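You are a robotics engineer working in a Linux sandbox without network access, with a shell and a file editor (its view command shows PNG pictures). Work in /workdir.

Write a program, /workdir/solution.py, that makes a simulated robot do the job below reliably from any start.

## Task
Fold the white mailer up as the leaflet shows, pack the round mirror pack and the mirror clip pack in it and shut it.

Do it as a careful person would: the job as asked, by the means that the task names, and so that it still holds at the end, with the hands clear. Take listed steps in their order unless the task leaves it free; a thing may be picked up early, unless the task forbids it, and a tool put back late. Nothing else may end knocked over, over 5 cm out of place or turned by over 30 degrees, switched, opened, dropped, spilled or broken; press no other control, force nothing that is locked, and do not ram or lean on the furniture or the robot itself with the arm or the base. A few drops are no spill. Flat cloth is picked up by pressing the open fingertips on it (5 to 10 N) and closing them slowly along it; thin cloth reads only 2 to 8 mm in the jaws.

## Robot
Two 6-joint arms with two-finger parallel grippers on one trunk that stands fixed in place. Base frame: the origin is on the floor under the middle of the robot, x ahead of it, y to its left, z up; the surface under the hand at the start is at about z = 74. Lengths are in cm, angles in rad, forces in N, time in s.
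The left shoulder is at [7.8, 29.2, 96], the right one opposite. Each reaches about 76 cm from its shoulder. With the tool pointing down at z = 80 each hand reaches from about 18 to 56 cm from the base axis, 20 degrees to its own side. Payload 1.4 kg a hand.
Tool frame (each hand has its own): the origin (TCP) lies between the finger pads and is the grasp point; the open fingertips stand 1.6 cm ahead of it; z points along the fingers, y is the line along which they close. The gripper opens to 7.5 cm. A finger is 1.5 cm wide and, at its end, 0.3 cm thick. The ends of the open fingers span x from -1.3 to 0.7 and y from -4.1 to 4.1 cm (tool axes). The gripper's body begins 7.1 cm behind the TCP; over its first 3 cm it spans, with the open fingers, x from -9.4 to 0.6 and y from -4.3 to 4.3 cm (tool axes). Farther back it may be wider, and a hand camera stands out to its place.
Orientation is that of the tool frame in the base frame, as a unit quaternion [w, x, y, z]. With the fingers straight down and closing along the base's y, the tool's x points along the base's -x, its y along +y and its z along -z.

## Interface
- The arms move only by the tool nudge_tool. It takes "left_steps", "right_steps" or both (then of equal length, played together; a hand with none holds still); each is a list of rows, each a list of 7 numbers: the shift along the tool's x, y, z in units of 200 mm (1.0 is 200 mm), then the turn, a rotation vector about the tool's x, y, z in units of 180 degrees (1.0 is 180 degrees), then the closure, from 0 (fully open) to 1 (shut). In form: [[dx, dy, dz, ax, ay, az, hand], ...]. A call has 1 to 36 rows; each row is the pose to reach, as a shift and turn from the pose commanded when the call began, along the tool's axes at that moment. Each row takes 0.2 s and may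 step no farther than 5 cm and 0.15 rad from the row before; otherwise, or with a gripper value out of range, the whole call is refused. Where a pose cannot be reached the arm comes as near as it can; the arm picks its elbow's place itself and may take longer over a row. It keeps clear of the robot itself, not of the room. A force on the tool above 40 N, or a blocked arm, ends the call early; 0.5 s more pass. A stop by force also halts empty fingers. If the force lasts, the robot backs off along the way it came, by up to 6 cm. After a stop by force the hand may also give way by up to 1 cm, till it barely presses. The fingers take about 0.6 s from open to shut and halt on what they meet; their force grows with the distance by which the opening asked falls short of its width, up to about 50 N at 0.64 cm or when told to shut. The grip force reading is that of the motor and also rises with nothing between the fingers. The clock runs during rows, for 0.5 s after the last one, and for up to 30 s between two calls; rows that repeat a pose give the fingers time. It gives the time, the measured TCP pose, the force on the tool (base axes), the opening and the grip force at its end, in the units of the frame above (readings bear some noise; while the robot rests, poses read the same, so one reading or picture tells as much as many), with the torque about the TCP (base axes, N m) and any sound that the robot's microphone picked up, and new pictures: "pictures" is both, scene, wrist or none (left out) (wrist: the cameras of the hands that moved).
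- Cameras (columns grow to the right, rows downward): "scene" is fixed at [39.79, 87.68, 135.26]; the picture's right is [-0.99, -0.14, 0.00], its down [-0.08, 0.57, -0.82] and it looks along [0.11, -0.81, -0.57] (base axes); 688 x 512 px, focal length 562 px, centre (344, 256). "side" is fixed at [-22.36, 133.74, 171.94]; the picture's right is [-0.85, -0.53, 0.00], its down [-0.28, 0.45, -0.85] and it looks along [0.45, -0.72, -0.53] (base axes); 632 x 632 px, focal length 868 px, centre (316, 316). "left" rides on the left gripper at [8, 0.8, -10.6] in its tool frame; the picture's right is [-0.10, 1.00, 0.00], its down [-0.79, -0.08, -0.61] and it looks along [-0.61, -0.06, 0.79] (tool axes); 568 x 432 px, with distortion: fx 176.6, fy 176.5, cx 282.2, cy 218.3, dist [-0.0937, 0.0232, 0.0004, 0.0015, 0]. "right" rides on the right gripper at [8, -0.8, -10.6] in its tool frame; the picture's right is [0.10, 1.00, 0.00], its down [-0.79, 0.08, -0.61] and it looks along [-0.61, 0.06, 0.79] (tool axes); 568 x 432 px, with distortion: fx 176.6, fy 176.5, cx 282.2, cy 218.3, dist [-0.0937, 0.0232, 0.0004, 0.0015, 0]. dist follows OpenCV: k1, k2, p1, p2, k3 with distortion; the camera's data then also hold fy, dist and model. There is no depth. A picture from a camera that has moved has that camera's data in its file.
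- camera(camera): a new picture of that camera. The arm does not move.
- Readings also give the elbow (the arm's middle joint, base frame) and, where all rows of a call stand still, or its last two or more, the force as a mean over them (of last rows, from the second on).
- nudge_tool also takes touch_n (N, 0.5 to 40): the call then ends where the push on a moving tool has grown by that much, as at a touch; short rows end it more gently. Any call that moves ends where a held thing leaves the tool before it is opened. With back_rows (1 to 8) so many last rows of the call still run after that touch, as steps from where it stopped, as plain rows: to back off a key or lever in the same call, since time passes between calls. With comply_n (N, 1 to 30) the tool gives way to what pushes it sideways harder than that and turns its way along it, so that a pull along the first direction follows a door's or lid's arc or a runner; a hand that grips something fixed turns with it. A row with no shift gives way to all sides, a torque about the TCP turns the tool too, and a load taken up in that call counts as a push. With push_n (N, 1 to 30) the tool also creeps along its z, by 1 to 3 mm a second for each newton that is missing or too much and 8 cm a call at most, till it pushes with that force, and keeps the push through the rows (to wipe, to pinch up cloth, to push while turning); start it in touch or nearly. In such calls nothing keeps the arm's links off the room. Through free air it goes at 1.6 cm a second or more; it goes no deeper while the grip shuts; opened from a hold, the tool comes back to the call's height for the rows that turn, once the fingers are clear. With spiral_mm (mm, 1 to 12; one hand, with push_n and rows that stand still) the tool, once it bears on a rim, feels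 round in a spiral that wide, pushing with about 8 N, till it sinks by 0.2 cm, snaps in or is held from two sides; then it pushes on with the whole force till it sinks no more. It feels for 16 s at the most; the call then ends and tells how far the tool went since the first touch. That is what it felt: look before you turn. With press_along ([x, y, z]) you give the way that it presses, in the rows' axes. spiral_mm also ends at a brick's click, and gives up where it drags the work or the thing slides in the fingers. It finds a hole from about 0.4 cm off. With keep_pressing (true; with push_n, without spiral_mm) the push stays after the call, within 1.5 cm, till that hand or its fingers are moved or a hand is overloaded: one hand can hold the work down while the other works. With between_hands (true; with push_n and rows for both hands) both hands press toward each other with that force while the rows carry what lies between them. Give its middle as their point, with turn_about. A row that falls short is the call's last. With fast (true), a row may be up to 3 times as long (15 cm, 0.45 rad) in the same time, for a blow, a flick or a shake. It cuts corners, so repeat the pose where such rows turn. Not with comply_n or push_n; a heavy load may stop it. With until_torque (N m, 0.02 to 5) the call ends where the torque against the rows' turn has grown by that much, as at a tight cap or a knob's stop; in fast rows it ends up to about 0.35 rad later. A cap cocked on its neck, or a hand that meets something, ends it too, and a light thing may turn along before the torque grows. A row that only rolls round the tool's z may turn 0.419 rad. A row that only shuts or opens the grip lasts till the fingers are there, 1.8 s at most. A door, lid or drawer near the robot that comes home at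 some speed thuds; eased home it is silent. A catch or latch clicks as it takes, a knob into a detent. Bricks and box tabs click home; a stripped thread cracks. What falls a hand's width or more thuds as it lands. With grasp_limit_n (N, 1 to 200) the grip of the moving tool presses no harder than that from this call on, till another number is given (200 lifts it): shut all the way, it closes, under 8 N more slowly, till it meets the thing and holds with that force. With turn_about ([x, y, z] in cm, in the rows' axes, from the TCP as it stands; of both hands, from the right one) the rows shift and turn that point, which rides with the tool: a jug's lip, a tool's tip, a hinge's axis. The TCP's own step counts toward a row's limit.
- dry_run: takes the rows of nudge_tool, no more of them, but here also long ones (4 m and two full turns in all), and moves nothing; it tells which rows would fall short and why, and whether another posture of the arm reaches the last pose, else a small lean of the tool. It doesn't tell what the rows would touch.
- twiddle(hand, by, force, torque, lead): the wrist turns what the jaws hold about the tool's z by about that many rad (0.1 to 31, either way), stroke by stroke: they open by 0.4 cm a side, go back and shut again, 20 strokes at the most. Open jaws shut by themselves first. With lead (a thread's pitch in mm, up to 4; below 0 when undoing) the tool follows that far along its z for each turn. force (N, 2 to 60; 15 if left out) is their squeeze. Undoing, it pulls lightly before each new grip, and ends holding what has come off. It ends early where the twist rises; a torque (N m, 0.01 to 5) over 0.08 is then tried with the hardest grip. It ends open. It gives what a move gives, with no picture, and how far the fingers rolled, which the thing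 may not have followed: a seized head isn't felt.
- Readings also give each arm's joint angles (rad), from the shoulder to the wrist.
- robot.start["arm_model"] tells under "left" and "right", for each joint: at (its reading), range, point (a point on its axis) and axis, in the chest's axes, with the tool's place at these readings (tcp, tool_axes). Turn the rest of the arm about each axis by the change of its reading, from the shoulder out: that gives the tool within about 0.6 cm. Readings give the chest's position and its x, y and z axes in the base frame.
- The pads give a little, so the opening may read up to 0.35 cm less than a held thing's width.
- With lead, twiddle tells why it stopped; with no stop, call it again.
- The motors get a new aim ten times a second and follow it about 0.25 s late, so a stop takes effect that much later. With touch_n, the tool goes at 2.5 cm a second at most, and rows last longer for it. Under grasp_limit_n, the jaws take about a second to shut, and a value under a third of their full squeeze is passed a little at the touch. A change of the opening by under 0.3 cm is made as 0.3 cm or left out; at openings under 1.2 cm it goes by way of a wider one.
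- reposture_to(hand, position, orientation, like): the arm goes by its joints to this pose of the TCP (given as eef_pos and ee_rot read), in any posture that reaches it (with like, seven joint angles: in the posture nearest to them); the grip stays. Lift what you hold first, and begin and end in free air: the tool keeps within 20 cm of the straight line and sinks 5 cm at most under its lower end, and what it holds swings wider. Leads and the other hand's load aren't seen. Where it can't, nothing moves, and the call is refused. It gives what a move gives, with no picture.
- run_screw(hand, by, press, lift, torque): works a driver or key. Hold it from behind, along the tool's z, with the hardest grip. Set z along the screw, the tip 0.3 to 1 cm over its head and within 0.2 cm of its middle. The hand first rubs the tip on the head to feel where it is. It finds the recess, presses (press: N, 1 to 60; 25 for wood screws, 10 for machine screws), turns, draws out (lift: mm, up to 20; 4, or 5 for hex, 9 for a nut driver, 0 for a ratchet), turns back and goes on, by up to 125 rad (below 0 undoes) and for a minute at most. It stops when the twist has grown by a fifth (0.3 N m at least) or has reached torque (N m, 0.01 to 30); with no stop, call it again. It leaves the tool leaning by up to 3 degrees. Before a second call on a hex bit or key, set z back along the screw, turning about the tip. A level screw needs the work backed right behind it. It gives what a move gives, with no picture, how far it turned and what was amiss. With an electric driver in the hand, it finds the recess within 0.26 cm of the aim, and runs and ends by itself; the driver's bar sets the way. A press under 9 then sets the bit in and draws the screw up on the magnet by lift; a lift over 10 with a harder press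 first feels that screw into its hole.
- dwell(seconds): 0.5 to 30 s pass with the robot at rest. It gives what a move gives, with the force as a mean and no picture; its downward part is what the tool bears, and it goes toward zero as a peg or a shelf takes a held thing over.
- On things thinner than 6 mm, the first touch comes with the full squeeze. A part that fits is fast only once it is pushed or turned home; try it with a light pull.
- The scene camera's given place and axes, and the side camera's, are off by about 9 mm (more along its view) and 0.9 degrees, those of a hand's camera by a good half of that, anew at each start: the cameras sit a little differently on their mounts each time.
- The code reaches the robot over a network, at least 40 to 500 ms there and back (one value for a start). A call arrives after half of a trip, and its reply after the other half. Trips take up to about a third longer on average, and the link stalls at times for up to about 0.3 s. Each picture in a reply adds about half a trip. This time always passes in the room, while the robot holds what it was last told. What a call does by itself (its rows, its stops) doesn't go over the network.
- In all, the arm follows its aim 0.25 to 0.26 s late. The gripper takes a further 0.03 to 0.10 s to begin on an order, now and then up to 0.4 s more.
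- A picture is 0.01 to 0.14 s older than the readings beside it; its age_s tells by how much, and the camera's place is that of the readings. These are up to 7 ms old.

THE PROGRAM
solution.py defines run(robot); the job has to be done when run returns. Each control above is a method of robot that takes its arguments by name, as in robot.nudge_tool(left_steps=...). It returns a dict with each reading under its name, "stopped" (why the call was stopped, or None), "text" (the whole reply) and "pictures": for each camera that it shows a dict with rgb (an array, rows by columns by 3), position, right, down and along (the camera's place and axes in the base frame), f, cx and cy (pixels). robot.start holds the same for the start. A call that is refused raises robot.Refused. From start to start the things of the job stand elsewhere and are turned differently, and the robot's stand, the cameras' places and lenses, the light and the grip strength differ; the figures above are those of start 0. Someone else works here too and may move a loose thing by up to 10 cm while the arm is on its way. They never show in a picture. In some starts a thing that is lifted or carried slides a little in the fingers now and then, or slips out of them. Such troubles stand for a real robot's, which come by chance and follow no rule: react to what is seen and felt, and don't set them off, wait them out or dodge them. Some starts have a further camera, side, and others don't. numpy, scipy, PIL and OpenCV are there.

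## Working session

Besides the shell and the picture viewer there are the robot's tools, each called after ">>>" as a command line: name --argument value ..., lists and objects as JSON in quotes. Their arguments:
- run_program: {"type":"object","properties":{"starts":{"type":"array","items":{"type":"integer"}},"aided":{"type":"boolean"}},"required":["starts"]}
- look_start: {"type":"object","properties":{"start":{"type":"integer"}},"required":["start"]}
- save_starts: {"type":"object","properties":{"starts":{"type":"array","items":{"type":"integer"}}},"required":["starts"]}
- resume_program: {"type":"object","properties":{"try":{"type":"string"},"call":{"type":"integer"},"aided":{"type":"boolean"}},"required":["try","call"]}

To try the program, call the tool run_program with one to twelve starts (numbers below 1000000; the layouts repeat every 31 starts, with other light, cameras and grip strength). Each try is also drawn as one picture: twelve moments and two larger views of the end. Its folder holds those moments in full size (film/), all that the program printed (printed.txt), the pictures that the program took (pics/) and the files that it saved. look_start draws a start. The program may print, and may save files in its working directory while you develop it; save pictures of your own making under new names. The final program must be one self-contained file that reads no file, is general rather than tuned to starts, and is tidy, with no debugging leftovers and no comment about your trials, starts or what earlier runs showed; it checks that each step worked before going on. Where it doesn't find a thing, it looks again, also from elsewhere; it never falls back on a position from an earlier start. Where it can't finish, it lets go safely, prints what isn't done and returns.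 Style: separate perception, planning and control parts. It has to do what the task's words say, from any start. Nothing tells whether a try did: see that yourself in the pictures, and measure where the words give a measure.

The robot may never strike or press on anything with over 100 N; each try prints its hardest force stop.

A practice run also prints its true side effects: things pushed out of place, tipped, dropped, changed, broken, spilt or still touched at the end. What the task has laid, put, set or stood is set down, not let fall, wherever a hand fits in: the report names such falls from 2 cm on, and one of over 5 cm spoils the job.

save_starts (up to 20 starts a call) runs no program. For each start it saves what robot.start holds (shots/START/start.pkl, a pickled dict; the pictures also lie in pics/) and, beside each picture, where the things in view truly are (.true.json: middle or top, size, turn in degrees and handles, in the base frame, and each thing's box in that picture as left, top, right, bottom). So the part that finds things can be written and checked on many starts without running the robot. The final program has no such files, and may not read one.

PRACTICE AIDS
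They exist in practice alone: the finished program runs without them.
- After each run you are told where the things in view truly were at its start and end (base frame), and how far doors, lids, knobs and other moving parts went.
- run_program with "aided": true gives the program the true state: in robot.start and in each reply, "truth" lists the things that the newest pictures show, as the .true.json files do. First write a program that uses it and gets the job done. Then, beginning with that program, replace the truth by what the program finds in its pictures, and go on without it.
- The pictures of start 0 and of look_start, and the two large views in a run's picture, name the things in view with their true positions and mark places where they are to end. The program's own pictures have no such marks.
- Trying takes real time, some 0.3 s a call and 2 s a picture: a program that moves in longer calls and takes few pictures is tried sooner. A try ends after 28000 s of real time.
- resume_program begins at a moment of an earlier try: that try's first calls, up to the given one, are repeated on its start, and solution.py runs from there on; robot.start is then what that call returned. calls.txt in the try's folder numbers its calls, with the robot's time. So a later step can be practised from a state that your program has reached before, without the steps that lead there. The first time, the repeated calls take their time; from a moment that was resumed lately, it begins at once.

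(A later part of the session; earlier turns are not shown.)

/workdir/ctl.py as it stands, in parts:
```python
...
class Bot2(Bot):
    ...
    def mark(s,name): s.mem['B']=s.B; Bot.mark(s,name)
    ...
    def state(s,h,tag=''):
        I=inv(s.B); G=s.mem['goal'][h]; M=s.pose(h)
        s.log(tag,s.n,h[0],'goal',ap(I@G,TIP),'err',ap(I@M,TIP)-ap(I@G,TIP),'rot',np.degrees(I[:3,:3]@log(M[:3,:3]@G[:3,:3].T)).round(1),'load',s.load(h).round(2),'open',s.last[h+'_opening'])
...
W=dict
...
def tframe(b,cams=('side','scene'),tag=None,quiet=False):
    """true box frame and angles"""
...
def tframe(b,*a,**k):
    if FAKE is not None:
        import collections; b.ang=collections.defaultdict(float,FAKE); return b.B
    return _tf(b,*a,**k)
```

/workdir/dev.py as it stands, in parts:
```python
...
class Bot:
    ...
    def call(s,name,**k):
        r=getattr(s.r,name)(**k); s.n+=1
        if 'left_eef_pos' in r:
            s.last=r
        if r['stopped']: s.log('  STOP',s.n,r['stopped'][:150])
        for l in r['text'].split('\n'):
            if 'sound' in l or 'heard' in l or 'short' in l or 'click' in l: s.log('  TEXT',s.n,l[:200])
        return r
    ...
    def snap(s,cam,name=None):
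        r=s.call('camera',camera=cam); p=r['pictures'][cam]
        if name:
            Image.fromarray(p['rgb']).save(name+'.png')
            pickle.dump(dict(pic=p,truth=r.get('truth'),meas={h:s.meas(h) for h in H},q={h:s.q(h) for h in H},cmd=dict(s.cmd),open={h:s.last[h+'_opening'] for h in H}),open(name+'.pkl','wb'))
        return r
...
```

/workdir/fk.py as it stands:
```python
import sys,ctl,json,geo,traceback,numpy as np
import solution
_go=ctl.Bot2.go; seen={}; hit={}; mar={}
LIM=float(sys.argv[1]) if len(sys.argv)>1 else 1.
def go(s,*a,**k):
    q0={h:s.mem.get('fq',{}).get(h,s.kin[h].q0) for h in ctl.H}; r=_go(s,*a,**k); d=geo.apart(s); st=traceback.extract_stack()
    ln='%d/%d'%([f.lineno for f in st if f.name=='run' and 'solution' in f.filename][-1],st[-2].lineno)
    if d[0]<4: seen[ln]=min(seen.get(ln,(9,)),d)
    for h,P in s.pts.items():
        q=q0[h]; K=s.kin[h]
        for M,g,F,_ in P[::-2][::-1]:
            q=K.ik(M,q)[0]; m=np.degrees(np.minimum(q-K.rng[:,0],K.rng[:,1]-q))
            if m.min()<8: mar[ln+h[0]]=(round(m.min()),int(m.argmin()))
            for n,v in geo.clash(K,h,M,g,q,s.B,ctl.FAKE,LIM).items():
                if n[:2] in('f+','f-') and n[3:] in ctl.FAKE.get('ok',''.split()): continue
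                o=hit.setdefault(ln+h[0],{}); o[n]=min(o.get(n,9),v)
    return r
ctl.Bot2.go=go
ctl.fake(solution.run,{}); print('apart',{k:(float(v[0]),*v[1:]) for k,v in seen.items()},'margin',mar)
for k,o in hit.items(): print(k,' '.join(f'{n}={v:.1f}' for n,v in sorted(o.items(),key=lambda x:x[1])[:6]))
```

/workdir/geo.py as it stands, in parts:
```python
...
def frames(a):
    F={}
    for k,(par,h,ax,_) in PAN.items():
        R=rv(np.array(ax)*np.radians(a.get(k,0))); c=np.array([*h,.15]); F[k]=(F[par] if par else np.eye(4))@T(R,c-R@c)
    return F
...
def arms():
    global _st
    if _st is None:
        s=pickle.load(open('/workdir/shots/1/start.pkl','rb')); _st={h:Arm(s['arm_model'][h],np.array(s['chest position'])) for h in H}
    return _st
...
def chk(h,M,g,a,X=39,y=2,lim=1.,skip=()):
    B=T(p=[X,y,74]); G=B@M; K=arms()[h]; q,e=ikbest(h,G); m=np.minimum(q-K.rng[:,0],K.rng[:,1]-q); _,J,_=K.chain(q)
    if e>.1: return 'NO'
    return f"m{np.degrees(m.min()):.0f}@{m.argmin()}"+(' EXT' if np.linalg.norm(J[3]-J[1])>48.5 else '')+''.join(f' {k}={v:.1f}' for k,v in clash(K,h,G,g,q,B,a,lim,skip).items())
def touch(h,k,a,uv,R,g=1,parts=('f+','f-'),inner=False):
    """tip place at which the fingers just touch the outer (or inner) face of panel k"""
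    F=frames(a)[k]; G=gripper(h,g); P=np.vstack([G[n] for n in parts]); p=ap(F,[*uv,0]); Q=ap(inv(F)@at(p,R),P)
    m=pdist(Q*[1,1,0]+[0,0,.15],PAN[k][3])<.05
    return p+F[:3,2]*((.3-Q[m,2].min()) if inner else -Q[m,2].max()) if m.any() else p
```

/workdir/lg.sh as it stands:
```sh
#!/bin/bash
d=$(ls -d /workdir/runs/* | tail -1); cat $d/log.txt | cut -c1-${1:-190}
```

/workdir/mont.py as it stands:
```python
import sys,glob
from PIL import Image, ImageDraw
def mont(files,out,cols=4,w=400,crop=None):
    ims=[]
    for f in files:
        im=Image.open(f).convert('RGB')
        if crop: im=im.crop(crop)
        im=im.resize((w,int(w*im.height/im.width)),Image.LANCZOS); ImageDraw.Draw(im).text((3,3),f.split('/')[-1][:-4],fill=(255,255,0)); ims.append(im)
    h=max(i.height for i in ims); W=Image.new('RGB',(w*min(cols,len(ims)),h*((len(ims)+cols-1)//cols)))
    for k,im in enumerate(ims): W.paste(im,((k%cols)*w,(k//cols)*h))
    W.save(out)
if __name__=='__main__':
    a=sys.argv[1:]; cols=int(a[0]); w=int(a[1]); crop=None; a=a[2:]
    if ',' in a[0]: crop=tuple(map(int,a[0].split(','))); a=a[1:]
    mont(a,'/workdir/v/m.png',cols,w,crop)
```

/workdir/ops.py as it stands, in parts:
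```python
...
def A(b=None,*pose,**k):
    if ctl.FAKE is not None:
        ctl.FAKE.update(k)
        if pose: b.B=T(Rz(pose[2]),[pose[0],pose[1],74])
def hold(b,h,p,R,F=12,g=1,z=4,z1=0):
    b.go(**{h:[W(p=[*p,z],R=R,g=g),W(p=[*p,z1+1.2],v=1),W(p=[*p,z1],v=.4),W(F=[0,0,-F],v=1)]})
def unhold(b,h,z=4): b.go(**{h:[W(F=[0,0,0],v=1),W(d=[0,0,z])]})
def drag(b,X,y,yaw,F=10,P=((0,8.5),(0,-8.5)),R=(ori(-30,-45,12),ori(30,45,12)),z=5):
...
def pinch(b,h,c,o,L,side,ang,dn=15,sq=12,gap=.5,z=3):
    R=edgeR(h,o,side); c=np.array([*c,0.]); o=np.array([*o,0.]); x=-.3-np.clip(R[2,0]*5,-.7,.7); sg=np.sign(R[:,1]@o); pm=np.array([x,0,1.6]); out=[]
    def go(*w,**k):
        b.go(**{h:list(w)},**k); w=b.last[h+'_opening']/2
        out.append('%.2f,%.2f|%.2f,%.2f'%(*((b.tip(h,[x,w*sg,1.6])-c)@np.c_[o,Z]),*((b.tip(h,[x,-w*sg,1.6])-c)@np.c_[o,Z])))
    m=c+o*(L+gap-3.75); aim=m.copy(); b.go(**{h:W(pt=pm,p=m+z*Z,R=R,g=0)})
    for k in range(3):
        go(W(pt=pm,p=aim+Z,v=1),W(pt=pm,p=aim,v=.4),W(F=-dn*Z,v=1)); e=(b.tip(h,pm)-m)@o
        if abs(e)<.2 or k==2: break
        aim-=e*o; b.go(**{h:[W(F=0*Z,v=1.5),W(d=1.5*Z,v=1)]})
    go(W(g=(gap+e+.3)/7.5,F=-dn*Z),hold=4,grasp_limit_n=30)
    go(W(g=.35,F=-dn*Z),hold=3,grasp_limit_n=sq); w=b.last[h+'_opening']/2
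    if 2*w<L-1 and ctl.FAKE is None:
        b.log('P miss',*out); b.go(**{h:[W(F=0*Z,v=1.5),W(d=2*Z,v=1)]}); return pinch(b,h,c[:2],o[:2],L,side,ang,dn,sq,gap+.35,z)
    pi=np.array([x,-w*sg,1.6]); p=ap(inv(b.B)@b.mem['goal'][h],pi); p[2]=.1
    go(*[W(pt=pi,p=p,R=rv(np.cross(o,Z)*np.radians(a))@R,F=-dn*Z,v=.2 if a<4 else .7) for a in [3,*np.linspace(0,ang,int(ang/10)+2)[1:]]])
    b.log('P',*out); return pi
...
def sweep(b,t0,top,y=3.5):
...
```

```bash
cd /workdir && cat >> ops.py <<'E'
def sides(s): return ('left','right','l') if s>0 else ('right','left','r')
def so(s,yaw,az,tl): return ori(s*yaw,s*az,tl)
def ear(b,s,back,top=135,dwell=15):
    h,o,n=sides(s); k=n+('be' if back else 'fe'); A0=dict(b.ang); t0=A0.get(k,0)
    R0,R1=np.array(((65,-90,35),(60,-45,22)) if back else ((60,-90,15),(60,-90,10)),float)
    def wp(t,f=1,off=0,up=0,v=1.2):
        w=max(t,0)/140; a={**A0,k:t}; R=so(s,*(R0+(R1-R0)*w)); N=frames(a)[k][:3,2]; F=f*(.4+1.6*w)*N
        return W(p=touch(h,k,a,(10.45*(1 if back else -1),s*(15.1-.8*min(1,2*w))),R)-off*N+up*Z+.08*F,R=R,g=1,F=F,v=v)
    x=wp(t0,0,1.2,v=1.5); out=np.array([0,4.5*s,0]) if back else 4.5*Z
    b.go(**{h:[{**x,'p':x['p']+out+(6*Z if back else 0),'v':3},{**x,'p':x['p']+out},x]})
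    b.go(**{h:[wp(t) for t in np.linspace(t0+10,top,8)]}); b.state(h); tframe(b,('side',h)); b.call('dwell',seconds=dwell)
    x=wp(top*.5,0,.5); b.go(**{h:[wp(top*.85,.5),wp(top*.68,0),x,{**x,'p':x['p']+[-2*back,2*s,6]}]})
def roll_plan(s,b0,A0):
    h,o,n=sides(s); A_,B_=('f+','f-')[::s]; out=[]
    for al,be,r,tl,wmax in ((0,b0,5.3,50,0),(12,b0+14,5,50,0),(30,50,4.5,48,1.5),(50,60,4,45,4),(70,70,3.7,40,7),(88,85,3.6,32,7),(90,110,3.6,24,7),(90,135,3.6,15,7),(90,158,3.6,6,7),(90,176,3.6,0,7)):
        a={**A0,n+'ow':al,n+'wt':be/2,n+'iw':be/2}; R=Ry(-8)@so(s,0,-90,tl); F=frames(a); ys=np.array([0,s,0.])
        pB=touch(h,n+'iw',a,(-.5,s*(18.21+r)),R,1,(B_,)); N=F[n+'ow'][:3,2]
        w=float(np.clip(-((pB-F[n+'ow']@[0,s*12,0,1][:4][:4].__class__([0,s*12,0,1]) if 0 else pB-ap(F[n+'ow'],[0,s*12,0]))@N)/((R@ys)@N) if abs((R@ys)@N)>.05 else 9,0,wmax)) if al>20 else 0
        fn=.105*be/r; Fv=fn*F[n+'iw'][:3,2]+(fn*.5*F[n+'iw'][:3,1]*s if al>20 and be<100 else 0)
        out.append((W(pt=[-.3,-s*w/2,1.6],p=pB,R=R,g=1-w/7.5,F=Fv*(1 if be<120 else .5),v=1),a))
    return out
E
cat > t.py <<'E'
from ops import *
K=arms()['left']; X,Y=39,0; B=T(p=[X,Y,74])
A0=dict(fw=82,bw=75,l=-16,llw=15,lfe=88,lbe=88)
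for x,a in roll_plan(1,20,A0):
    M=at(x['p'],x['R'],x['pt']); print(a['low'],a['lwt']*2,x['p'],'w%.1f'%(7.5*(1-x['g'])),x['F'],chk('left',M,x['g'],a,X,Y,1.5))
E
python3 t.py
```

```text
0 20.0 [-0.5  23.62  0.88] w0.0 [ 0.   -0.14  0.37] m38@4 f-:liw=0.0 f+:liw=0.5
12 34.0 [-0.5  21.99  4.95] w0.0 [ 0.   -0.51  0.5 ] m38@4 f-:liw=0.0 f+:liw=0.5
30 50.0 [-0.5  18.2   8.42] w1.5 [ 0.   -1.05  0.78] m40@4 f-:liw=0.0 f+:liw=1.4
50 60.0 [-0.5  14.18  9.82] w3.8 [ 0.   -1.75  0.2 ] m43@4 f-:liw=0.0
70 70.0 [-0.5  10.26  9.66] w4.2 [ 0.   -2.04 -0.88] m50@4 f+:low=0.5 f+:lwt=0.4 f-:liw=0.0 f+:liw=0.6
88 85.0 [-0.5   7.08  8.05] w4.8 [ 0.   -1.53 -2.31] m60@4 f+:lfe=0.3 f+:lbe=1.1 f+:low=0.0 f+:lwt=0.5 f-:liw=0.0 f+:liw=1.1
90 110.0 [-0.5   6.81  6.24] w4.6 [ 0.    1.1  -3.01] m63@2 f+:lfe=0.1 f+:lbe=0.8 f+:low=0.0 f+:lwt=1.0 f-:liw=0.0
90 135.0 [-0.5   7.5   4.72] w3.6 [ 0.    1.39 -1.39] m62@3 f+:lfe=0.2 f+:lbe=0.8 f+:low=0.1 f+:lwt=0.9 f-:liw=0.1 f+:liw=1.5
90 158.0 [-0.5   8.64  3.71] w2.4 [ 0.    2.14 -0.86] m57@3 f+:lfe=0.1 f+:lbe=0.4 f+:low=0.0 f-:lwt=1.1 f+:lwt=0.4 f-:liw=0.0 f+:liw=0.9
90 176.0 [-0.5   9.74  3.29] w1.2 [ 0.    2.56 -0.18] m53@3 f-:lfe=0.9 f+:lfe=0.2 f-:lbe=1.0 f+:lbe=0.4 f-:low=1.1 f+:low=0.1 f-:lwt=0.5 f+:lwt=0.3 f-:liw=0.1 f+:liw=0.8
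```

```bash
cd /workdir && python3 - <<'E'
s=open('ops.py').read()
i=s.index("        w=float(np.clip(-((pB-F")
j=s.index("    return out",i)
s=s[:i]+'''        w=float(np.clip(-((pB-ap(F[n+'ow'],[0,s*12,0]))@N)/((R@ys)@N),0,wmax)) if al>20 else 0
        fn=.105*be/r; Fv=fn*F[n+'iw'][:3,2]+(fn*.5*F[n+'iw'][:3,1]*s if al>20 else 0) if be<80 else np.array([0,-2.5*s,-fn*np.sin(np.radians(be))])
        out.append((W(pt=[-.3,-s*w/2,1.6],p=pB+.08*Fv,R=R,g=1-w/7.5,F=Fv,v=1),a))
'''+s[j:]
s+='''def sidelift(b,s):
    h,o,n=sides(s); pinch(b,h,(0,18.21*s),(0,s),6.44,8,50,gap=.7,sq=16); tframe(b,('side',h)); b.call('dwell',seconds=5)
    b.go(**{h:[W(g=0,F=[0,0,-12]),W(F=[0,0,0],v=1),W(d=[0,2*s,2.5],v=1),W(d=[0,8*s,4],R=so(s,0,-90,0))]}); b.B=tframe(b,('side',h))
def roll(b,s):
    h,o,n=sides(s); b0=b.ang.get(n+'iw',10)+b.ang.get(n+'wt',10); P=[x for x,a in roll_plan(s,b0,dict(b.ang))]; x=P[0]; p=x['p']*[1,1,0]+max(.6,x['p'][2])*Z
    b.go(**{h:[{**x,'p':p+[0,4*s,4],'v':3},{**x,'p':p+[0,2.5*s,0]},{**x,'p':p}]},grasp_limit_n=30)
    for i in range(1,len(P)):
        b.go(**{h:P[i]})
        if i>1: tframe(b,('side',h))
        if i in(4,6,8): b.snap('side',f'r{i}')
    b.state(h); b.go(**{h:W(g=1)},hold=5); b.state(h); tframe(b,('side',h)); b.snap('side','r9')
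'''
open('ops.py','w').write(s)
E
cat > solution.py <<'E'
import sys; sys.path.insert(0,'/workdir')
from ops import *
@guard
def run(robot):
    b=Bot2(robot,'/workdir/runs/038_start1/m7.pkl'); b.dry=False; A(fw=82,bw=70,l=-17,llw=15)
    b.go(left=W(p=[0,8,11],R=so(1,-90,-90,22),g=1)); drag(b,39,0,0,P=((0,7),(0,-7)),R=(so(1,-90,-90,22),so(-1,-90,-90,22)),z=9); b.B=tframe(b,('side','left','right')); A(b,39,0,0,ok=['lfe','lbe'])
    b.go(left=W(p=[-3,18,12],R=ori(0,-90,15))); hold(b,'right',(0,-9),ori(90,90,25),F=12,z=9)
    ear(b,1,0); A(lfe=75); tframe(b,('side','left','right')); ear(b,1,1); A(lbe=75); b.B=tframe(b,('side','left','right')); b.snap('side','e1')
    unhold(b,'right',9); b.go(left=W(p=[0,21,12],R=ori(0,0,0),g=0)); b.mark('m8'); A(ok=['liw','low','lwt','lfe','lbe'])
    sidelift(b,1); hold(b,'right',(0,-5.5),ori(90,90,28),F=14,z=9); b.mark('m9')
    roll(b,1)
E
python3 fk.py
```

```text
fake ok
apart {'6/34': (3.3, 'body', 'body')} margin {}
6/33l f-:fw=0.3
6/34l f-:fw=0.3
10/44l body:lbe=0.0 body:bw=0.2 body:lfe=0.3 body:llw=0.5 body:l=0.7
10/119l body:lbe=0.0 body:bw=0.2 body:lfe=0.3 body:llw=0.6 body:l=0.7
```

```bash
cd /workdir && for p in "8,38" "18,38" "25,40"; do sed -i -E "s/6.44,[0-9]+,[0-9]+,gap/6.44,$p,gap/" ops.py; python3 fk.py 1.5 | grep "^10/44"; done
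```

```text
10/44l body:lbe=0.2 body:llw=0.6 body:lfe=0.7
10/44l body:lfe=0.7 body:lbe=1.0
10/44l body:lfe=0.3
```

```bash
cd /workdir && sed -i -E "s/6.44,[0-9]+,[0-9]+,gap/6.44,16,37,gap/" ops.py; sed -i 's/v=.2 if a<4 else .7) for a in \[3,\*np.linspace(0,ang,int(ang\/10)+2)\[1:\]\]\])/v=.25 if a<4 else 1.3) for a in [3,*np.linspace(0,ang,int(ang\/6)+2)[1:]]],turn=.11)/' ops.py; sed -i "s/P=((0,7),(0,-7))/P=((0,7.5),(0,-7.5))/" solution.py; grep -n "turn=.11" ops.py | cut -c1-60; python3 fk.py
```

```text
56:    go(*[W(pt=pi,p=p,R=rv(np.cross(o,Z)*np.radians(a))@R,
fake ok
apart {} margin {}
6/33l f-:fw=0.2
6/34l f-:fw=0.2
10/44l body:lfe=0.7 body:lbe=0.9
10/119l body:lfe=0.7 body:lbe=0.9
```

>>> resume_program --try "038_start1" --call 75 --aided true

```text
start 1: the program ran to its end; ended at 82 s after 2 calls; force stops 1, the hardest at 48 N; side effects: mailer is still touched; mailer left side is still touched; picture: runs/039_start1/film.png
truly, at the start (base frame, cm): white mailer middle [41.9, 0.4, 74.1], turned -102.0 degrees; round mirror pack middle [47.3, 37.3, 75.0], turned 138.0 degrees; white mailer inside top [42.3, 0.3, 74.3], turned -102.0 degrees; mirror clip pack middle [47.7, -33.3, 75.0], turned -54.0 degrees; white mailer right front ear middle [29.4, -10.8, 74.1], turned to -0.0 degrees (shut 90.0, open 0.0); white mailer left front ear middle [35.0, 15.6, 74.1], turned to -0.0 degrees (shut 90.0, open 0.0); white mailer right outer wall middle [38.9, -13.5, 74.1], turned to 0.0 degrees (shut 90.0, open 0.0); white mailer right wall top middle [38.1, -17.1, 74.1], turned to 0.0 degrees (shut 90.0, open 0.0); white mailer left wall top middle [45.6, 17.9, 74.1], turned to 0.0 degrees (shut 90.0, open 0.0); white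 mailer left outer wall middle [44.8, 14.3, 74.1], turned to 0.0 degrees (shut 90.0, open 0.0); white mailer right inner wall middle [37.4, -20.7, 74.1], turned to 0.0 degrees (shut 90.0, open 0.0); white mailer left inner wall middle [46.3, 21.4, 74.1], turned to 0.0 degrees (shut 90.0, open 0.0); white mailer front wall middle [32.1, 2.4, 74.1], turned to 0.0 degrees (shut 90.0, open 0.0); white mailer right back ear middle [48.7, -14.9, 74.1], turned to 0.0 degrees (shut 90.0, open 0.0); white mailer left back ear middle [54.3, 11.5, 74.1], turned to 0.0 degrees (shut 90.0, open 0.0); white mailer back wall middle [51.7, -1.7, 74.1], turned to -0.0 degrees (shut 90.0, open 0.0)
truly, at the end (base frame, cm): white mailer middle [40.3, 1.0, 74.1], turned -99.0 degrees; round mirror pack middle [47.3, 37.3, 75.0], turned 138.0 degrees; white mailer inside top [40.7, 0.9, 74.3], turned -99.0 degrees; mirror clip pack middle [47.7, -33.3, 75.0], turned -54.0 degrees; white mailer left outer wall middle [42.7, 15.0, 74.1], turned to -0.0 degrees (shut 90.0, open 0.0); white mailer left wall top middle [43.3, 18.6, 74.2], turned to 0.7 degrees (shut 90.0, open 0.0); white mailer right outer wall middle [38.0, -13.0, 74.2], turned to 0.0 degrees (shut 90.0, open 0.0); white mailer left inner wall middle [43.9, 22.2, 74.2], turned to 0.2 degrees (shut 90.0, open 0.0); white mailer right wall top middle [37.4, -16.7, 74.2], turned to 0.0 degrees (shut 90.0, open 0.0); white mailer left front ear middle [32.8, 15.9, 74.2], turned to 0.0 degrees (shut 90.0, open 0.0); white mailer right front ear middle [28.4, -10.7, 74.2], turned to 0.1 degrees (shut 90.0, open 0.0); white mailer left back ear middle [52.3, 12.7, 74.2], turned to 0.0 degrees (shut 90.0, open 0.0); white mailer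 right back ear middle [47.9, -13.9, 74.2], turned to 0.0 degrees (shut 90.0, open 0.0); white mailer right inner wall middle [36.8, -20.2, 74.2], turned to 0.0 degrees (shut 90.0, open 0.0); white mailer front wall middle [30.5, 2.6, 74.2], turned to 0.2 degrees (shut 90.0, open 0.0); white mailer back wall middle [50.2, -0.7, 74.2], turned to 0.0 degrees (shut 90.0, open 0.0)
truly, parts that move: white mailer right front ear turns from 90 (shut) to 0 (open) degrees: -0 at the start, -0 to 0.1 on the way, 0.1 at the end; white mailer left front ear turns from 90 (shut) to 0 (open) degrees: -0 at the start, -0 to -0 on the way, 0 at the end; white mailer right outer wall turns from 90 (shut) to 0 (open) degrees: 0 at the start, 0 to 0 on the way, 0 at the end; white mailer right wall top turns from 90 (shut) to 0 (open) degrees: 0 at the start, 0 to 0 on the way, 0 at the end; white mailer left wall top turns from 90 (shut) to 0 (open) degrees: 0 at the start, 0 to 0.7 on the way, 0.7 at the end; white mailer left outer wall turns from 90 (shut) to 0 (open) degrees: 0 at the start, 0 to 0 on the way, -0 at the end; white mailer right inner wall turns from 90 (shut) to 0 (open) degrees: 0 at the start, 0 to 0 on the way, 0 at the end; white mailer left inner wall turns from 90 (shut) to 0 (open) degrees: 0 at the start, 0 to 0.2 on the way, 0.2 at the end
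stopped [6, 27, 106]
```

```bash
cd /workdir && ./lg.sh 200
```

```text
  STOP 222 stopped in row 7 (right hand): the force on the tool passed its limit at 48 N (the readings are from after the stop); the commanded pose is now the me
MARK end call 222
```

>>> resume_program --try "038_start1" --call 220 --aided true

```text
start 1: the program ran to its end; ended at 472 s after 75 calls; force stops 0; side effects: mailer is still touched; mailer left roll is still touched; mailer left inner is still touched; picture: runs/040_start1/film.png
truly, at the start (base frame, cm): white mailer middle [41.9, 0.4, 74.1], turned -102.0 degrees; round mirror pack middle [47.3, 37.3, 75.0], turned 138.0 degrees; white mailer inside top [42.3, 0.3, 74.3], turned -102.0 degrees; mirror clip pack middle [47.7, -33.3, 75.0], turned -54.0 degrees; white mailer right front ear middle [29.4, -10.8, 74.1], turned to -0.0 degrees (shut 90.0, open 0.0); white mailer left front ear middle [35.0, 15.6, 74.1], turned to -0.0 degrees (shut 90.0, open 0.0); white mailer right outer wall middle [38.9, -13.5, 74.1], turned to 0.0 degrees (shut 90.0, open 0.0); white mailer right wall top middle [38.1, -17.1, 74.1], turned to 0.0 degrees (shut 90.0, open 0.0); white mailer left wall top middle [45.6, 17.9, 74.1], turned to 0.0 degrees (shut 90.0, open 0.0); white mailer left outer wall middle [44.8, 14.3, 74.1], turned to 0.0 degrees (shut 90.0, open 0.0); white mailer right inner wall middle [37.4, -20.7, 74.1], turned to 0.0 degrees (shut 90.0, open 0.0); white mailer left inner wall middle [46.3, 21.4, 74.1], turned to 0.0 degrees (shut 90.0, open 0.0); white mailer front wall middle [32.1, 2.4, 74.1], turned to 0.0 degrees (shut 90.0, open 0.0); white mailer right back ear middle [48.7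, -14.9, 74.1], turned to 0.0 degrees (shut 90.0, open 0.0); white mailer left back ear middle [54.3, 11.5, 74.1], turned to 0.0 degrees (shut 90.0, open 0.0); white mailer back wall middle [51.7, -1.7, 74.1], turned to -0.0 degrees (shut 90.0, open 0.0)
truly, at the end (base frame, cm): white mailer middle [40.4, 0.8, 74.1], turned -97.0 degrees; round mirror pack middle [47.3, 37.3, 75.0], turned 138.0 degrees; mirror clip pack middle [47.7, -33.3, 75.0], turned -54.0 degrees; white mailer left wall top middle [41.6, 10.4, 81.1], turned to 3.7 degrees (shut 90.0, open 0.0); white mailer left inner wall middle [41.2, 7.1, 81.0], turned to 83.3 degrees (shut 90.0, open 0.0); white mailer left outer wall middle [41.7, 11.0, 77.5], turned to 99.5 degrees (shut 90.0, open 0.0); white mailer left front ear middle [36.1, 10.5, 78.1], turned to 118.9 degrees (shut 90.0, open 0.0); white mailer right outer wall middle [38.6, -13.2, 74.2], turned to 0.2 degrees (shut 90.0, open 0.0); white mailer left back ear middle [46.9, 9.3, 78.2], turned to 114.5 degrees (shut 90.0, open 0.0); white mailer back wall middle [48.3, -0.2, 77.3], turned to 67.7 degrees (shut 90.0, open 0.0); white mailer front wall middle [32.5, 1.8, 77.2], turned to 67.1 degrees (shut 90.0, open 0.0); white mailer right back ear middle [46.6, -13.5, 77.1], turned to -0.8 degrees (shut 90.0, open 0.0); white mailer right front ear middle [30.8, -11.5, 77.1], turned to -0.7 degrees (shut 90.0, open 0.0); white mailer right wall top middle [38.2, -16.9, 74.2], turned to -0.0 degrees (shut 90.0, open 0.0); white mailer left lid wing middle [54.8, 11.3, 85.8], turned to 14.7 degrees (shut 90.0, open 0.0); white mailer right inner wall middle [37.7, -20.5, 74.2], turned to -0.0 degrees (shut 90.0, open 0.0)
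truly, parts that move: white mailer right front ear turns from 90 (shut) to 0 (open) degrees: -0 at the start, -6.9 to -0 on the way, -0.7 at the end; white mailer left front ear turns from 90 (shut) to 0 (open) degrees: -0 at the start, -6.9 to 136 on the way, 118.9 at the end; white mailer right outer wall turns from 90 (shut) to 0 (open) degrees: 0 at the start, 0 to 0.7 on the way, 0.2 at the end; white mailer right wall top turns from 90 (shut) to 0 (open) degrees: 0 at the start, 0 to 0 on the way, -0 at the end; white mailer left wall top turns from 90 (shut) to 0 (open) degrees: 0 at the start, -1.6 to 19.1 on the way, 3.7 at the end; white mailer left outer wall turns from 90 (shut) to 0 (open) degrees: 0 at the start, -0.1 to 99.8 on the way, 99.5 at the end; white mailer right inner wall turns from 90 (shut) to 0 (open) degrees: 0 at the start, 0 to 0 on the way, -0 at the end; white mailer left inner wall turns from 90 (shut) to 0 (open) degrees: 0 at the start, 0 to 83.3 on the way, 83.3 at the end
```

```bash
cd /workdir && ./lg.sh 200
```

```text
 drag [-4.26 -2.77] [-1.59 -2.51]
 drag [-0.37 -0.3 ] [-0.14  0.04]
T 227 [40.4  0.7] -7.4 bw=69 fw=82 llw=15
 231 l goal [-3.99  8.36  4.37] err [-0.5  -0.34  0.09] rot [-0.7  1.1 -0.4] load [-1.12 -0.52 -0.72 -0.07 -0.15  0.06] open 0.0
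T 233 [40.4  0.7] -7.4 bw=69 fw=71 lfe=135
T 238 [40.4  0.7] -7.4 bw=69 fw=71 lfe=81
 240 l goal [5.25 8.1  4.76] err [ 0.47 -0.46  0.44] rot [-0.8 -1.  -0.1] load [ 0.54 -0.17 -0.96 -0.13 -0.11 -0.02] open 0.0
T 242 [40.4  0.7] -7.3 bw=65 fw=71 lbe=139 lfe=81 llw=15 l=-18
T 247 [40.4  0.7] -7.4 bw=65 fw=71 lbe=83 lfe=81 llw=15
MARK m8 call 250
P 6.99,-0.30|-0.50,-0.05 6.65,-0.30|-0.07,-0.07 6.44,-0.30|0.89,-0.10 4.97,3.61|0.41,0.49
T 257 [40.4  0.9] -7.4 bw=65 fw=71 lbe=83 lfe=81 liw=36
T 261 [40.4  0.9] -7.4 bw=66 fw=71 liw=13 lwt=-2 l=-18
MARK m9 call 262
T 267 [40.4  0.9] -7.4 bw=66 fw=71 lbe=83 lfe=81 liw=37 low=30 lwt=13
T 270 [40.4  0.9] -7.4 bw=66 fw=71 lbe=83 lfe=81 liw=30 llw=15 low=62 lwt=8
T 273 [40.4  0.9] -7.4 bw=66 fw=71 lbe=88 lfe=88 liw=29 llw=15 low=87 lwt=8
T 277 [40.4  0.9] -7.4 bw=66 fw=70 lbe=110 lfe=117 liw=46 llw=15 low=98 lwt=19
T 280 [40.4  0.9] -7.4 bw=66 fw=68 lbe=113 lfe=119 liw=65 low=100 lwt=13
T 284 [40.4  0.9] -7.4 bw=66 fw=67 lbe=113 lfe=119 liw=74 low=99 lwt=9
T 287 [40.4  0.8] -7.4 bw=67 fw=66 lbe=112 lfe=117 liw=82 llw=15 low=99 lwt=4
T 291 [40.4  0.8] -7.4 bw=67 fw=67 lbe=114 lfe=119 liw=83 llw=15 low=100 lwt=4
 291 l goal [-0.5  10.16  3.26] err [-0.15 -2.06  3.6 ] rot [-6.2  0.5 -0.3] load [  2.33  -3.38 -16.55   0.53  -0.45   0.05] open 2.83
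 292 l goal [-0.5  10.16  3.26] err [-0.07 -1.74  3.55] rot [-5.9  0.6 -0.1] load [  1.83  -1.85 -16.31   0.69  -0.55   0.06] open 2.8
T 294 [40.4  0.8] -7.4 bw=68 fw=67 lbe=114 lfe=119 liw=83 llw=15 low=100 lwt=4
MARK end call 295
```

```bash
cd /workdir
python3 - <<'E'
s=open('/workdir/ops.py').read()
s=s.replace("(30,50,4.5,48,1.5),(50,60,4,45,4),(70,70,3.7,40,7),(88,85,3.6,32,7),(90,110,3.6,24,7),(90,135,3.6,15,7),(90,158,3.6,6,7),(90,176,3.6,0,7)):","(30,48,4.5,48,1.5),(50,58,4,45,4),(68,72,3.7,40,7),(78,95,3.6,32,7),(80,122,3.6,24,7),(81,146,3.6,16,7),(83,166,3.6,10,7),(88,178,3.6,3,7)):")
s=s.replace("Fv=fn*F[n+'iw'][:3,2]+(fn*.5*F[n+'iw'][:3,1]*s if al>20 else 0) if be<80 else np.array([0,-2.5*s,-fn*np.sin(np.radians(be))])","Fv=fn*F[n+'iw'][:3,2]*[1,.6,1] if be<80 else np.array([0,-.8*s,-fn*np.sin(np.radians(be))])")
s=s.replace("n+'wt':be/2,n+'iw':be/2}","n+'wt':be*(.25+.25*(be/180)**2),n+'iw':be*(.75-.25*(be/180)**2)}")
s=s.replace("if i>1: tframe(b,('side',h))","if i>3: b.state(h); tframe(b,('side',h))")
open('/workdir/ops.py','w').write(s)
E
cat > solution.py <<'E'
import sys; sys.path.insert(0,'/workdir')
from ops import *
@guard
def run(robot):
    b=Bot2(robot,'/workdir/runs/040_start1/m9.pkl'); b.dry=False; A(fw=71,bw=66,l=-17,llw=15,lfe=81,lbe=81,liw=13,lwt=0,ok=['liw','low','lwt','lfe','lbe'])
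    b.B=tframe(b,('side','left')); roll(b,1)
E
python3 fk.py
```

```text
fake ok
apart {} margin {}
```

>>> resume_program --try "040_start1" --call 262 --aided true

```text
start 1: the program ran to its end; ended at 471 s after 31 calls; force stops 0; side effects: mailer is still touched; mailer left inner is still touched; picture: runs/041_start1/film.png
truly, at the start (base frame, cm): white mailer middle [41.9, 0.4, 74.1], turned -102.0 degrees; round mirror pack middle [47.3, 37.3, 75.0], turned 138.0 degrees; white mailer inside top [42.3, 0.3, 74.3], turned -102.0 degrees; mirror clip pack middle [47.7, -33.3, 75.0], turned -54.0 degrees; white mailer right front ear middle [29.4, -10.8, 74.1], turned to -0.0 degrees (shut 90.0, open 0.0); white mailer left front ear middle [35.0, 15.6, 74.1], turned to -0.0 degrees (shut 90.0, open 0.0); white mailer right outer wall middle [38.9, -13.5, 74.1], turned to 0.0 degrees (shut 90.0, open 0.0); white mailer right wall top middle [38.1, -17.1, 74.1], turned to 0.0 degrees (shut 90.0, open 0.0); white mailer left wall top middle [45.6, 17.9, 74.1], turned to 0.0 degrees (shut 90.0, open 0.0); white mailer left outer wall middle [44.8, 14.3, 74.1], turned to 0.0 degrees (shut 90.0, open 0.0); white mailer right inner wall middle [37.4, -20.7, 74.1], turned to 0.0 degrees (shut 90.0, open 0.0); white mailer left inner wall middle [46.3, 21.4, 74.1], turned to 0.0 degrees (shut 90.0, open 0.0); white mailer front wall middle [32.1, 2.4, 74.1], turned to 0.0 degrees (shut 90.0, open 0.0); white mailer right back ear middle [48.7, -14.9, 74.1], turned to 0.0 degrees (shut 90.0, open 0.0); white mailer left back ear middle [54.3, 11.5, 74.1], turned to 0.0 degrees (shut 90.0, open 0.0); white mailer back wall middle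 [51.7, -1.7, 74.1], turned to -0.0 degrees (shut 90.0, open 0.0)
truly, at the end (base frame, cm): white mailer middle [40.4, 0.9, 74.1], turned -97.0 degrees; round mirror pack middle [47.3, 37.3, 75.0], turned 138.0 degrees; mirror clip pack middle [47.7, -33.3, 75.0], turned -54.0 degrees; white mailer left wall top middle [41.6, 9.8, 81.0], turned to 17.8 degrees (shut 90.0, open 0.0); white mailer left inner wall middle [41.1, 6.4, 81.4], turned to 56.2 degrees (shut 90.0, open 0.0); white mailer left outer wall middle [41.7, 10.8, 77.4], turned to 103.6 degrees (shut 90.0, open 0.0); white mailer left front ear middle [35.6, 10.0, 78.0], turned to 131.3 degrees (shut 90.0, open 0.0); white mailer right outer wall middle [38.6, -13.2, 74.2], turned to 0.2 degrees (shut 90.0, open 0.0); white mailer left back ear middle [47.4, 8.6, 78.0], turned to 130.6 degrees (shut 90.0, open 0.0); white mailer front wall middle [32.4, 1.9, 77.2], turned to 65.1 degrees (shut 90.0, open 0.0); white mailer back wall middle [48.4, -0.2, 77.2], turned to 64.4 degrees (shut 90.0, open 0.0); white mailer right back ear middle [46.7, -13.6, 77.0], turned to -0.8 degrees (shut 90.0, open 0.0); white mailer right front ear middle [30.7, -11.5, 77.1], turned to -0.7 degrees (shut 90.0, open 0.0); white mailer right wall top middle [38.1, -16.9, 74.2], turned to -0.0 degrees (shut 90.0, open 0.0); white mailer right inner wall middle [37.7, -20.5, 74.2], turned to -0.0 degrees (shut 90.0, open 0.0); white mailer left lid wing middle [55.4, 11.2, 85.5], turned to 14.7 degrees (shut 90.0, open 0.0)
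truly, parts that move: white mailer right front ear turns from 90 (shut) to 0 (open) degrees: -0 at the start, -0.7 to -0 on the way, -0.7 at the end; white mailer left front ear turns from 90 (shut) to 0 (open) degrees: -0 at the start, -0.7 to 136 on the way, 131.3 at the end; white mailer right outer wall turns from 90 (shut) to 0 (open) degrees: 0 at the start, 0 to 0.7 on the way, 0.2 at the end; white mailer right wall top turns from 90 (shut) to 0 (open) degrees: 0 at the start, 0 to 0 on the way, -0 at the end; white mailer left wall top turns from 90 (shut) to 0 (open) degrees: 0 at the start, -1.6 to 17.8 on the way, 17.8 at the end; white mailer left outer wall turns from 90 (shut) to 0 (open) degrees: 0 at the start, -0.1 to 103.6 on the way, 103.6 at the end; white mailer right inner wall turns from 90 (shut) to 0 (open) degrees: 0 at the start, 0 to 0 on the way, -0 at the end; white mailer left inner wall turns from 90 (shut) to 0 (open) degrees: 0 at the start, 0 to 74 on the way, 56.2 at the end
```

```bash
cd /workdir && ./lg.sh 200; python3 mont.py 4 380 200,180,560,460 runs/041_start1/r[4689].png
```

```text
T 264 [40.4  0.9] -7.4 bw=66 fw=71 lbe=83 liw=13 lwt=-2 l=-18
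 269 l goal [-0.32 12.15  8.18] err [-0.31  0.02 -0.14] rot [ 0.2  0.6 -0.1] load [ 0.61 -0.71 -1.18  0.    0.07 -0.04] open 3.92
T 271 [40.4  0.9] -7.4 bw=66 fw=71 lbe=87 lfe=87 liw=27 llw=15 low=84 lwt=6
 273 l goal [-0.34 10.26  6.67] err [-0.27 -0.34  0.61] rot [-1.4  0.7 -0.1] load [ 0.71 -1.32 -4.96  0.07 -0.03  0.02] open 4.23
T 275 [40.4  0.9] -7.4 bw=66 fw=70 lbe=106 lfe=110 liw=37 llw=15 low=97 lwt=13
 276 l goal [-0.39  9.91  5.16] err [-0.26 -0.71  1.38] rot [-4.   1.  -0.1] load [ 0.71 -3.84 -8.    0.66 -0.19  0.15] open 3.95
T 278 [40.4  0.9] -7.4 bw=66 fw=69 lbe=114 lfe=123 liw=56 llw=15 low=100 lwt=17
 280 l goal [-0.44 10.09  4.11] err [-0.25 -1.31  2.54] rot [-5.9  1.8  0.2] load [ -0.2   -4.38 -13.55   0.62  -0.84   0.32] open 3.01
T 282 [40.4  0.9] -7.4 bw=67 fw=67 lbe=116 lfe=122 liw=62 llw=15 low=100 lwt=16
 283 l goal [-0.48 10.4   3.49] err [-0.21 -1.75  3.32] rot [-6.4  1.3  0. ] load [  1.41  -3.45 -16.08   0.5   -0.63   0.18] open 2.1
T 285 [40.4  0.9] -7.4 bw=67 fw=67 lbe=114 lfe=120 liw=73 llw=15 low=99 lwt=10
 287 l goal [-0.5  10.47  3.27] err [-0.1  -1.73  3.78] rot [-5.2  0.3 -0.3] load [  2.72  -1.75 -17.67   0.25  -0.4    0.05] open 1.5
T 289 [40.4  0.9] -7.4 bw=67 fw=67 lbe=116 lfe=118 liw=70 llw=15 low=100 lwt=12
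 289 l goal [-0.5  10.47  3.27] err [-0.1  -1.73  3.78] rot [-5.2  0.3 -0.3] load [  2.72  -1.75 -17.67   0.25  -0.4    0.05] open 1.5
 290 l goal [-0.5  10.47  3.27] err [ 0.12 -1.74  3.87] rot [-4.2 -0.2 -0.1] load [  2.31   0.79 -18.37  -0.25  -0.56  -0.02] open 0.0
T 292 [40.4  0.9] -7.4 bw=65 fw=65 lbe=130 lfe=131 liw=56 llw=15 low=103 lwt=18
MARK end call 293
```

View /workdir/v/m.png

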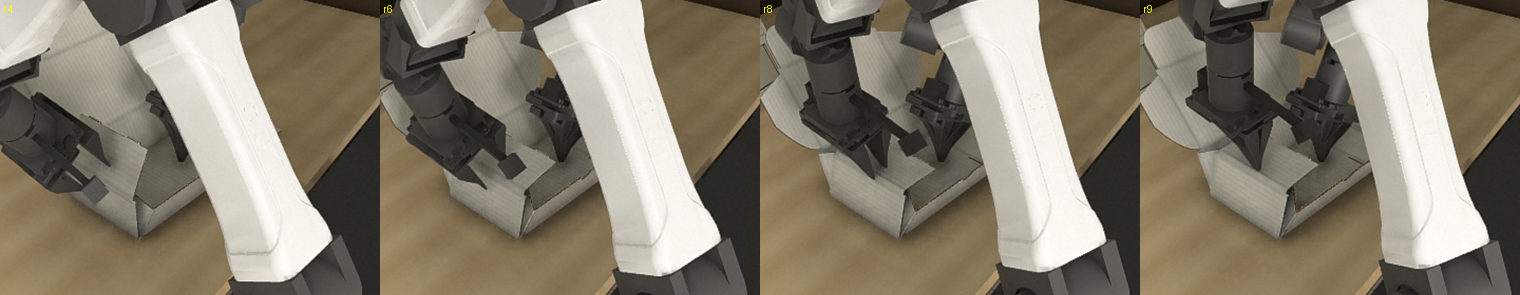

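```bash
cd /workdir && python3 - <<'E'
s=open('/workdir/ops.py').read()
i=s.index("    for al,be,r,tl,wmax in"); j=s.index("\n",i)
s=s[:i]+"    for al,be,r,tl,wmax in ((0,b0,5.2,50,0),(3,b0+20,5.2,50,0),(10,58,5.2,45,0),(24,74,5.1,40,2),(43,86,5,35,5),(62,98,5,30,7.4),(75,116,4.9,24,7.4),(80,140,4.8,17,7.4),(83,163,4.6,10,7.4),(88,178,4.5,3,7.4)):"+s[j:]
i=s.index("        fn=.105*be/r"); j=s.index("\n",i)
s=s[:i]+"        fn=(9+.07*be)/r; Fv=-fn*F[n+'ow'][:3,1]*s if be<125 else np.array([0,-1.5*s,-fn*np.sin(np.radians(be))])"+s[j:]
s=s.replace("if i>3: b.state(h); tframe(b,('side',h))","if i>1: b.state(h); tframe(b,('side',h))")
s=s.replace("""N=frames(a)[k][:3,2]; F=f*(.4+1.6*w)*N
        return W(p=touch(h,k,a,(10.45*(1 if back else -1),s*(15.1-.8*min(1,2*w))),R)-off*N+up*Z+.08*F""","""N=frames(a)[k][:3,2]; F=f*(.4+1.6*w)*N-(up>0)*1.5*Z
        return W(p=touch(h,k,a,(10.65*(1 if back else -1),s*(15.1-.8*min(1,2*w))),R)-off*N-up*Z+.08*F""")
s=s.replace("[wp(t) for t in np.linspace(t0+10,top,8)]","[wp(t,up=max(0,t-80)/70) for t in np.linspace(t0+10,top,9)]")
s=s.replace("x=wp(top*.5,0,.5); b.go(**{h:[wp(top*.85,.5),wp(top*.68,0),x,","x=wp(top*.5,0,.7,1.3); b.go(**{h:[wp(top*.85,.5,0,1.1),wp(top*.68,0,0,1.4),x,")
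s=s.replace("t0=A0.get(k,0)\n","t0=A0.get(k,0); A0.update(fw=85,bw=85)\n")
open('/workdir/ops.py','w').write(s)
E
cat > solution.py <<'E'
import sys; sys.path.insert(0,'/workdir')
from ops import *
ALL=('side','left','right')
@guard
def run(robot):
    b=Bot2(robot,'/workdir/runs/036_start1/m7.pkl'); b.dry=False; A(fw=82,bw=83,l=-29,llw=15,lbe=-40,rbe=-40,ok=['fw']); b.B=tframe(b,ALL)
    b.go(left=W(p=[-6,5,10])); sweep(b,b.ang['fw'],158); A(fw=88,lfe=-20,rfe=-20,ok=['lfe','lbe'])
    b.go(left=W(p=[-3,18,12],R=ori(0,-90,15))); b.B=tframe(b,ALL); b.mark('m7'); hold(b,'right',(0,-9),ori(90,90,25),F=12,z=9)
    ear(b,1,0); A(lfe=75); tframe(b,ALL); b.ang.setdefault('lbe',-40); ear(b,1,1); A(lbe=75); b.B=tframe(b,ALL); b.snap('side','e1')
    unhold(b,'right',9); b.go(left=W(p=[0,21,12],R=ori(0,0,0),g=0)); b.mark('m8'); A(ok=['liw','low','lwt','lfe','lbe'])
    sidelift(b,1); hold(b,'right',(0,-5.5),ori(90,90,28),F=14,z=9); b.mark('m9'); A(liw=13,lwt=0)
    roll(b,1)
E
python3 fk.py
```

```text
fake ok
apart {} margin {}
9/106l body:llw=0.3
11/44l body:lfe=0.9 body:llw=0.9
11/119l body:lfe=0.9 body:llw=0.9
```

>>> resume_program --try "036_start1" --call 222 --aided true

```text
start 1: the program ran to its end; ended at 490 s after 86 calls; force stops 0; side effects: mailer is still touched; picture: runs/042_start1/film.png
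truly, at the start (base frame, cm): white mailer middle [41.9, 0.4, 74.1], turned -102.0 degrees; round mirror pack middle [47.3, 37.3, 75.0], turned 138.0 degrees; white mailer inside top [42.3, 0.3, 74.3], turned -102.0 degrees; mirror clip pack middle [47.7, -33.3, 75.0], turned -54.0 degrees; white mailer right front ear middle [29.4, -10.8, 74.1], turned to -0.0 degrees (shut 90.0, open 0.0); white mailer left front ear middle [35.0, 15.6, 74.1], turned to -0.0 degrees (shut 90.0, open 0.0); white mailer right outer wall middle [38.9, -13.5, 74.1], turned to 0.0 degrees (shut 90.0, open 0.0); white mailer right wall top middle [38.1, -17.1, 74.1], turned to 0.0 degrees (shut 90.0, open 0.0); white mailer left wall top middle [45.6, 17.9, 74.1], turned to 0.0 degrees (shut 90.0, open 0.0); white mailer left outer wall middle [44.8, 14.3, 74.1], turned to 0.0 degrees (shut 90.0, open 0.0); white mailer right inner wall middle [37.4, -20.7, 74.1], turned to 0.0 degrees (shut 90.0, open 0.0); white mailer left inner wall middle [46.3, 21.4, 74.1], turned to 0.0 degrees (shut 90.0, open 0.0); white mailer front wall middle [32.1, 2.4, 74.1], turned to 0.0 degrees (shut 90.0, open 0.0); white mailer right back ear middle [48.7, -14.9, 74.1], turned to 0.0 degrees (shut 90.0, open 0.0); white mailer left back ear middle [54.3, 11.5, 74.1], turned to 0.0 degrees (shut 90.0, open 0.0); white mailer back wall middle [51.7, -1.7, 74.1], turned to -0.0 degrees (shut 90.0, open 0.0)
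truly, at the end (base frame, cm): white mailer middle [41.2, 3.0, 74.1], turned -100.0 degrees; round mirror pack middle [47.3, 37.3, 75.0], turned 138.0 degrees; white mailer inside top [41.6, 3.0, 74.3], turned -100.0 degrees; mirror clip pack middle [47.7, -33.3, 75.0], turned -54.0 degrees; white mailer left outer wall middle [43.6, 17.0, 74.2], turned to 0.9 degrees (shut 90.0, open 0.0); white mailer left front ear middle [36.8, 17.5, 77.4], turned to 2.4 degrees (shut 90.0, open 0.0); white mailer right outer wall middle [38.7, -10.9, 74.2], turned to 0.3 degrees (shut 90.0, open 0.0); white mailer left wall top middle [44.2, 20.7, 74.3], turned to 7.1 degrees (shut 90.0, open 0.0); white mailer left inner wall middle [44.4, 21.7, 77.6], turned to 69.3 degrees (shut 90.0, open 0.0); white mailer front wall middle [34.4, 4.2, 77.5], turned to 85.8 degrees (shut 90.0, open 0.0); white mailer back wall middle [48.1, 1.8, 77.5], turned to 82.8 degrees (shut 90.0, open 0.0); white mailer left back ear middle [52.2, 14.1, 77.1], turned to -41.3 degrees (shut 90.0, open 0.0); white mailer right front ear middle [30.2, -8.0, 77.2], turned to -41.7 degrees (shut 90.0, open 0.0); white mailer right back ear middle [47.9, -11.1, 77.1], turned to -41.0 degrees (shut 90.0, open 0.0); white mailer right wall top middle [38.1, -14.6, 74.2], turned to -0.0 degrees (shut 90.0, open 0.0); white mailer left lid wing middle [54.0, 13.2, 86.5], turned to 14.2 degrees (shut 90.0, open 0.0)
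truly, parts that move: white mailer right front ear turns from 90 (shut) to 0 (open) degrees: -0 at the start, -73.9 to -0 on the way, -41.7 at the end; white mailer left front ear turns from 90 (shut) to 0 (open) degrees: -0 at the start, -73.9 to 21.5 on the way, 2.4 at the end; white mailer right outer wall turns from 90 (shut) to 0 (open) degrees: 0 at the start, 0 to 2.3 on the way, 0.3 at the end; white mailer right wall top turns from 90 (shut) to 0 (open) degrees: 0 at the start, 0 to 0 on the way, -0 at the end; white mailer left wall top turns from 90 (shut) to 0 (open) degrees: 0 at the start, -1.5 to 21.9 on the way, 7.1 at the end; white mailer left outer wall turns from 90 (shut) to 0 (open) degrees: 0 at the start, -8.3 to 2.3 on the way, 0.9 at the end; white mailer right inner wall turns from 90 (shut) to 0 (open) degrees: 0 at the start, 0 to 0 on the way, -0 at the end; white mailer left inner wall turns from 90 (shut) to 0 (open) degrees: 0 at the start, 0 to 131.6 on the way, 69.3 at the end
```

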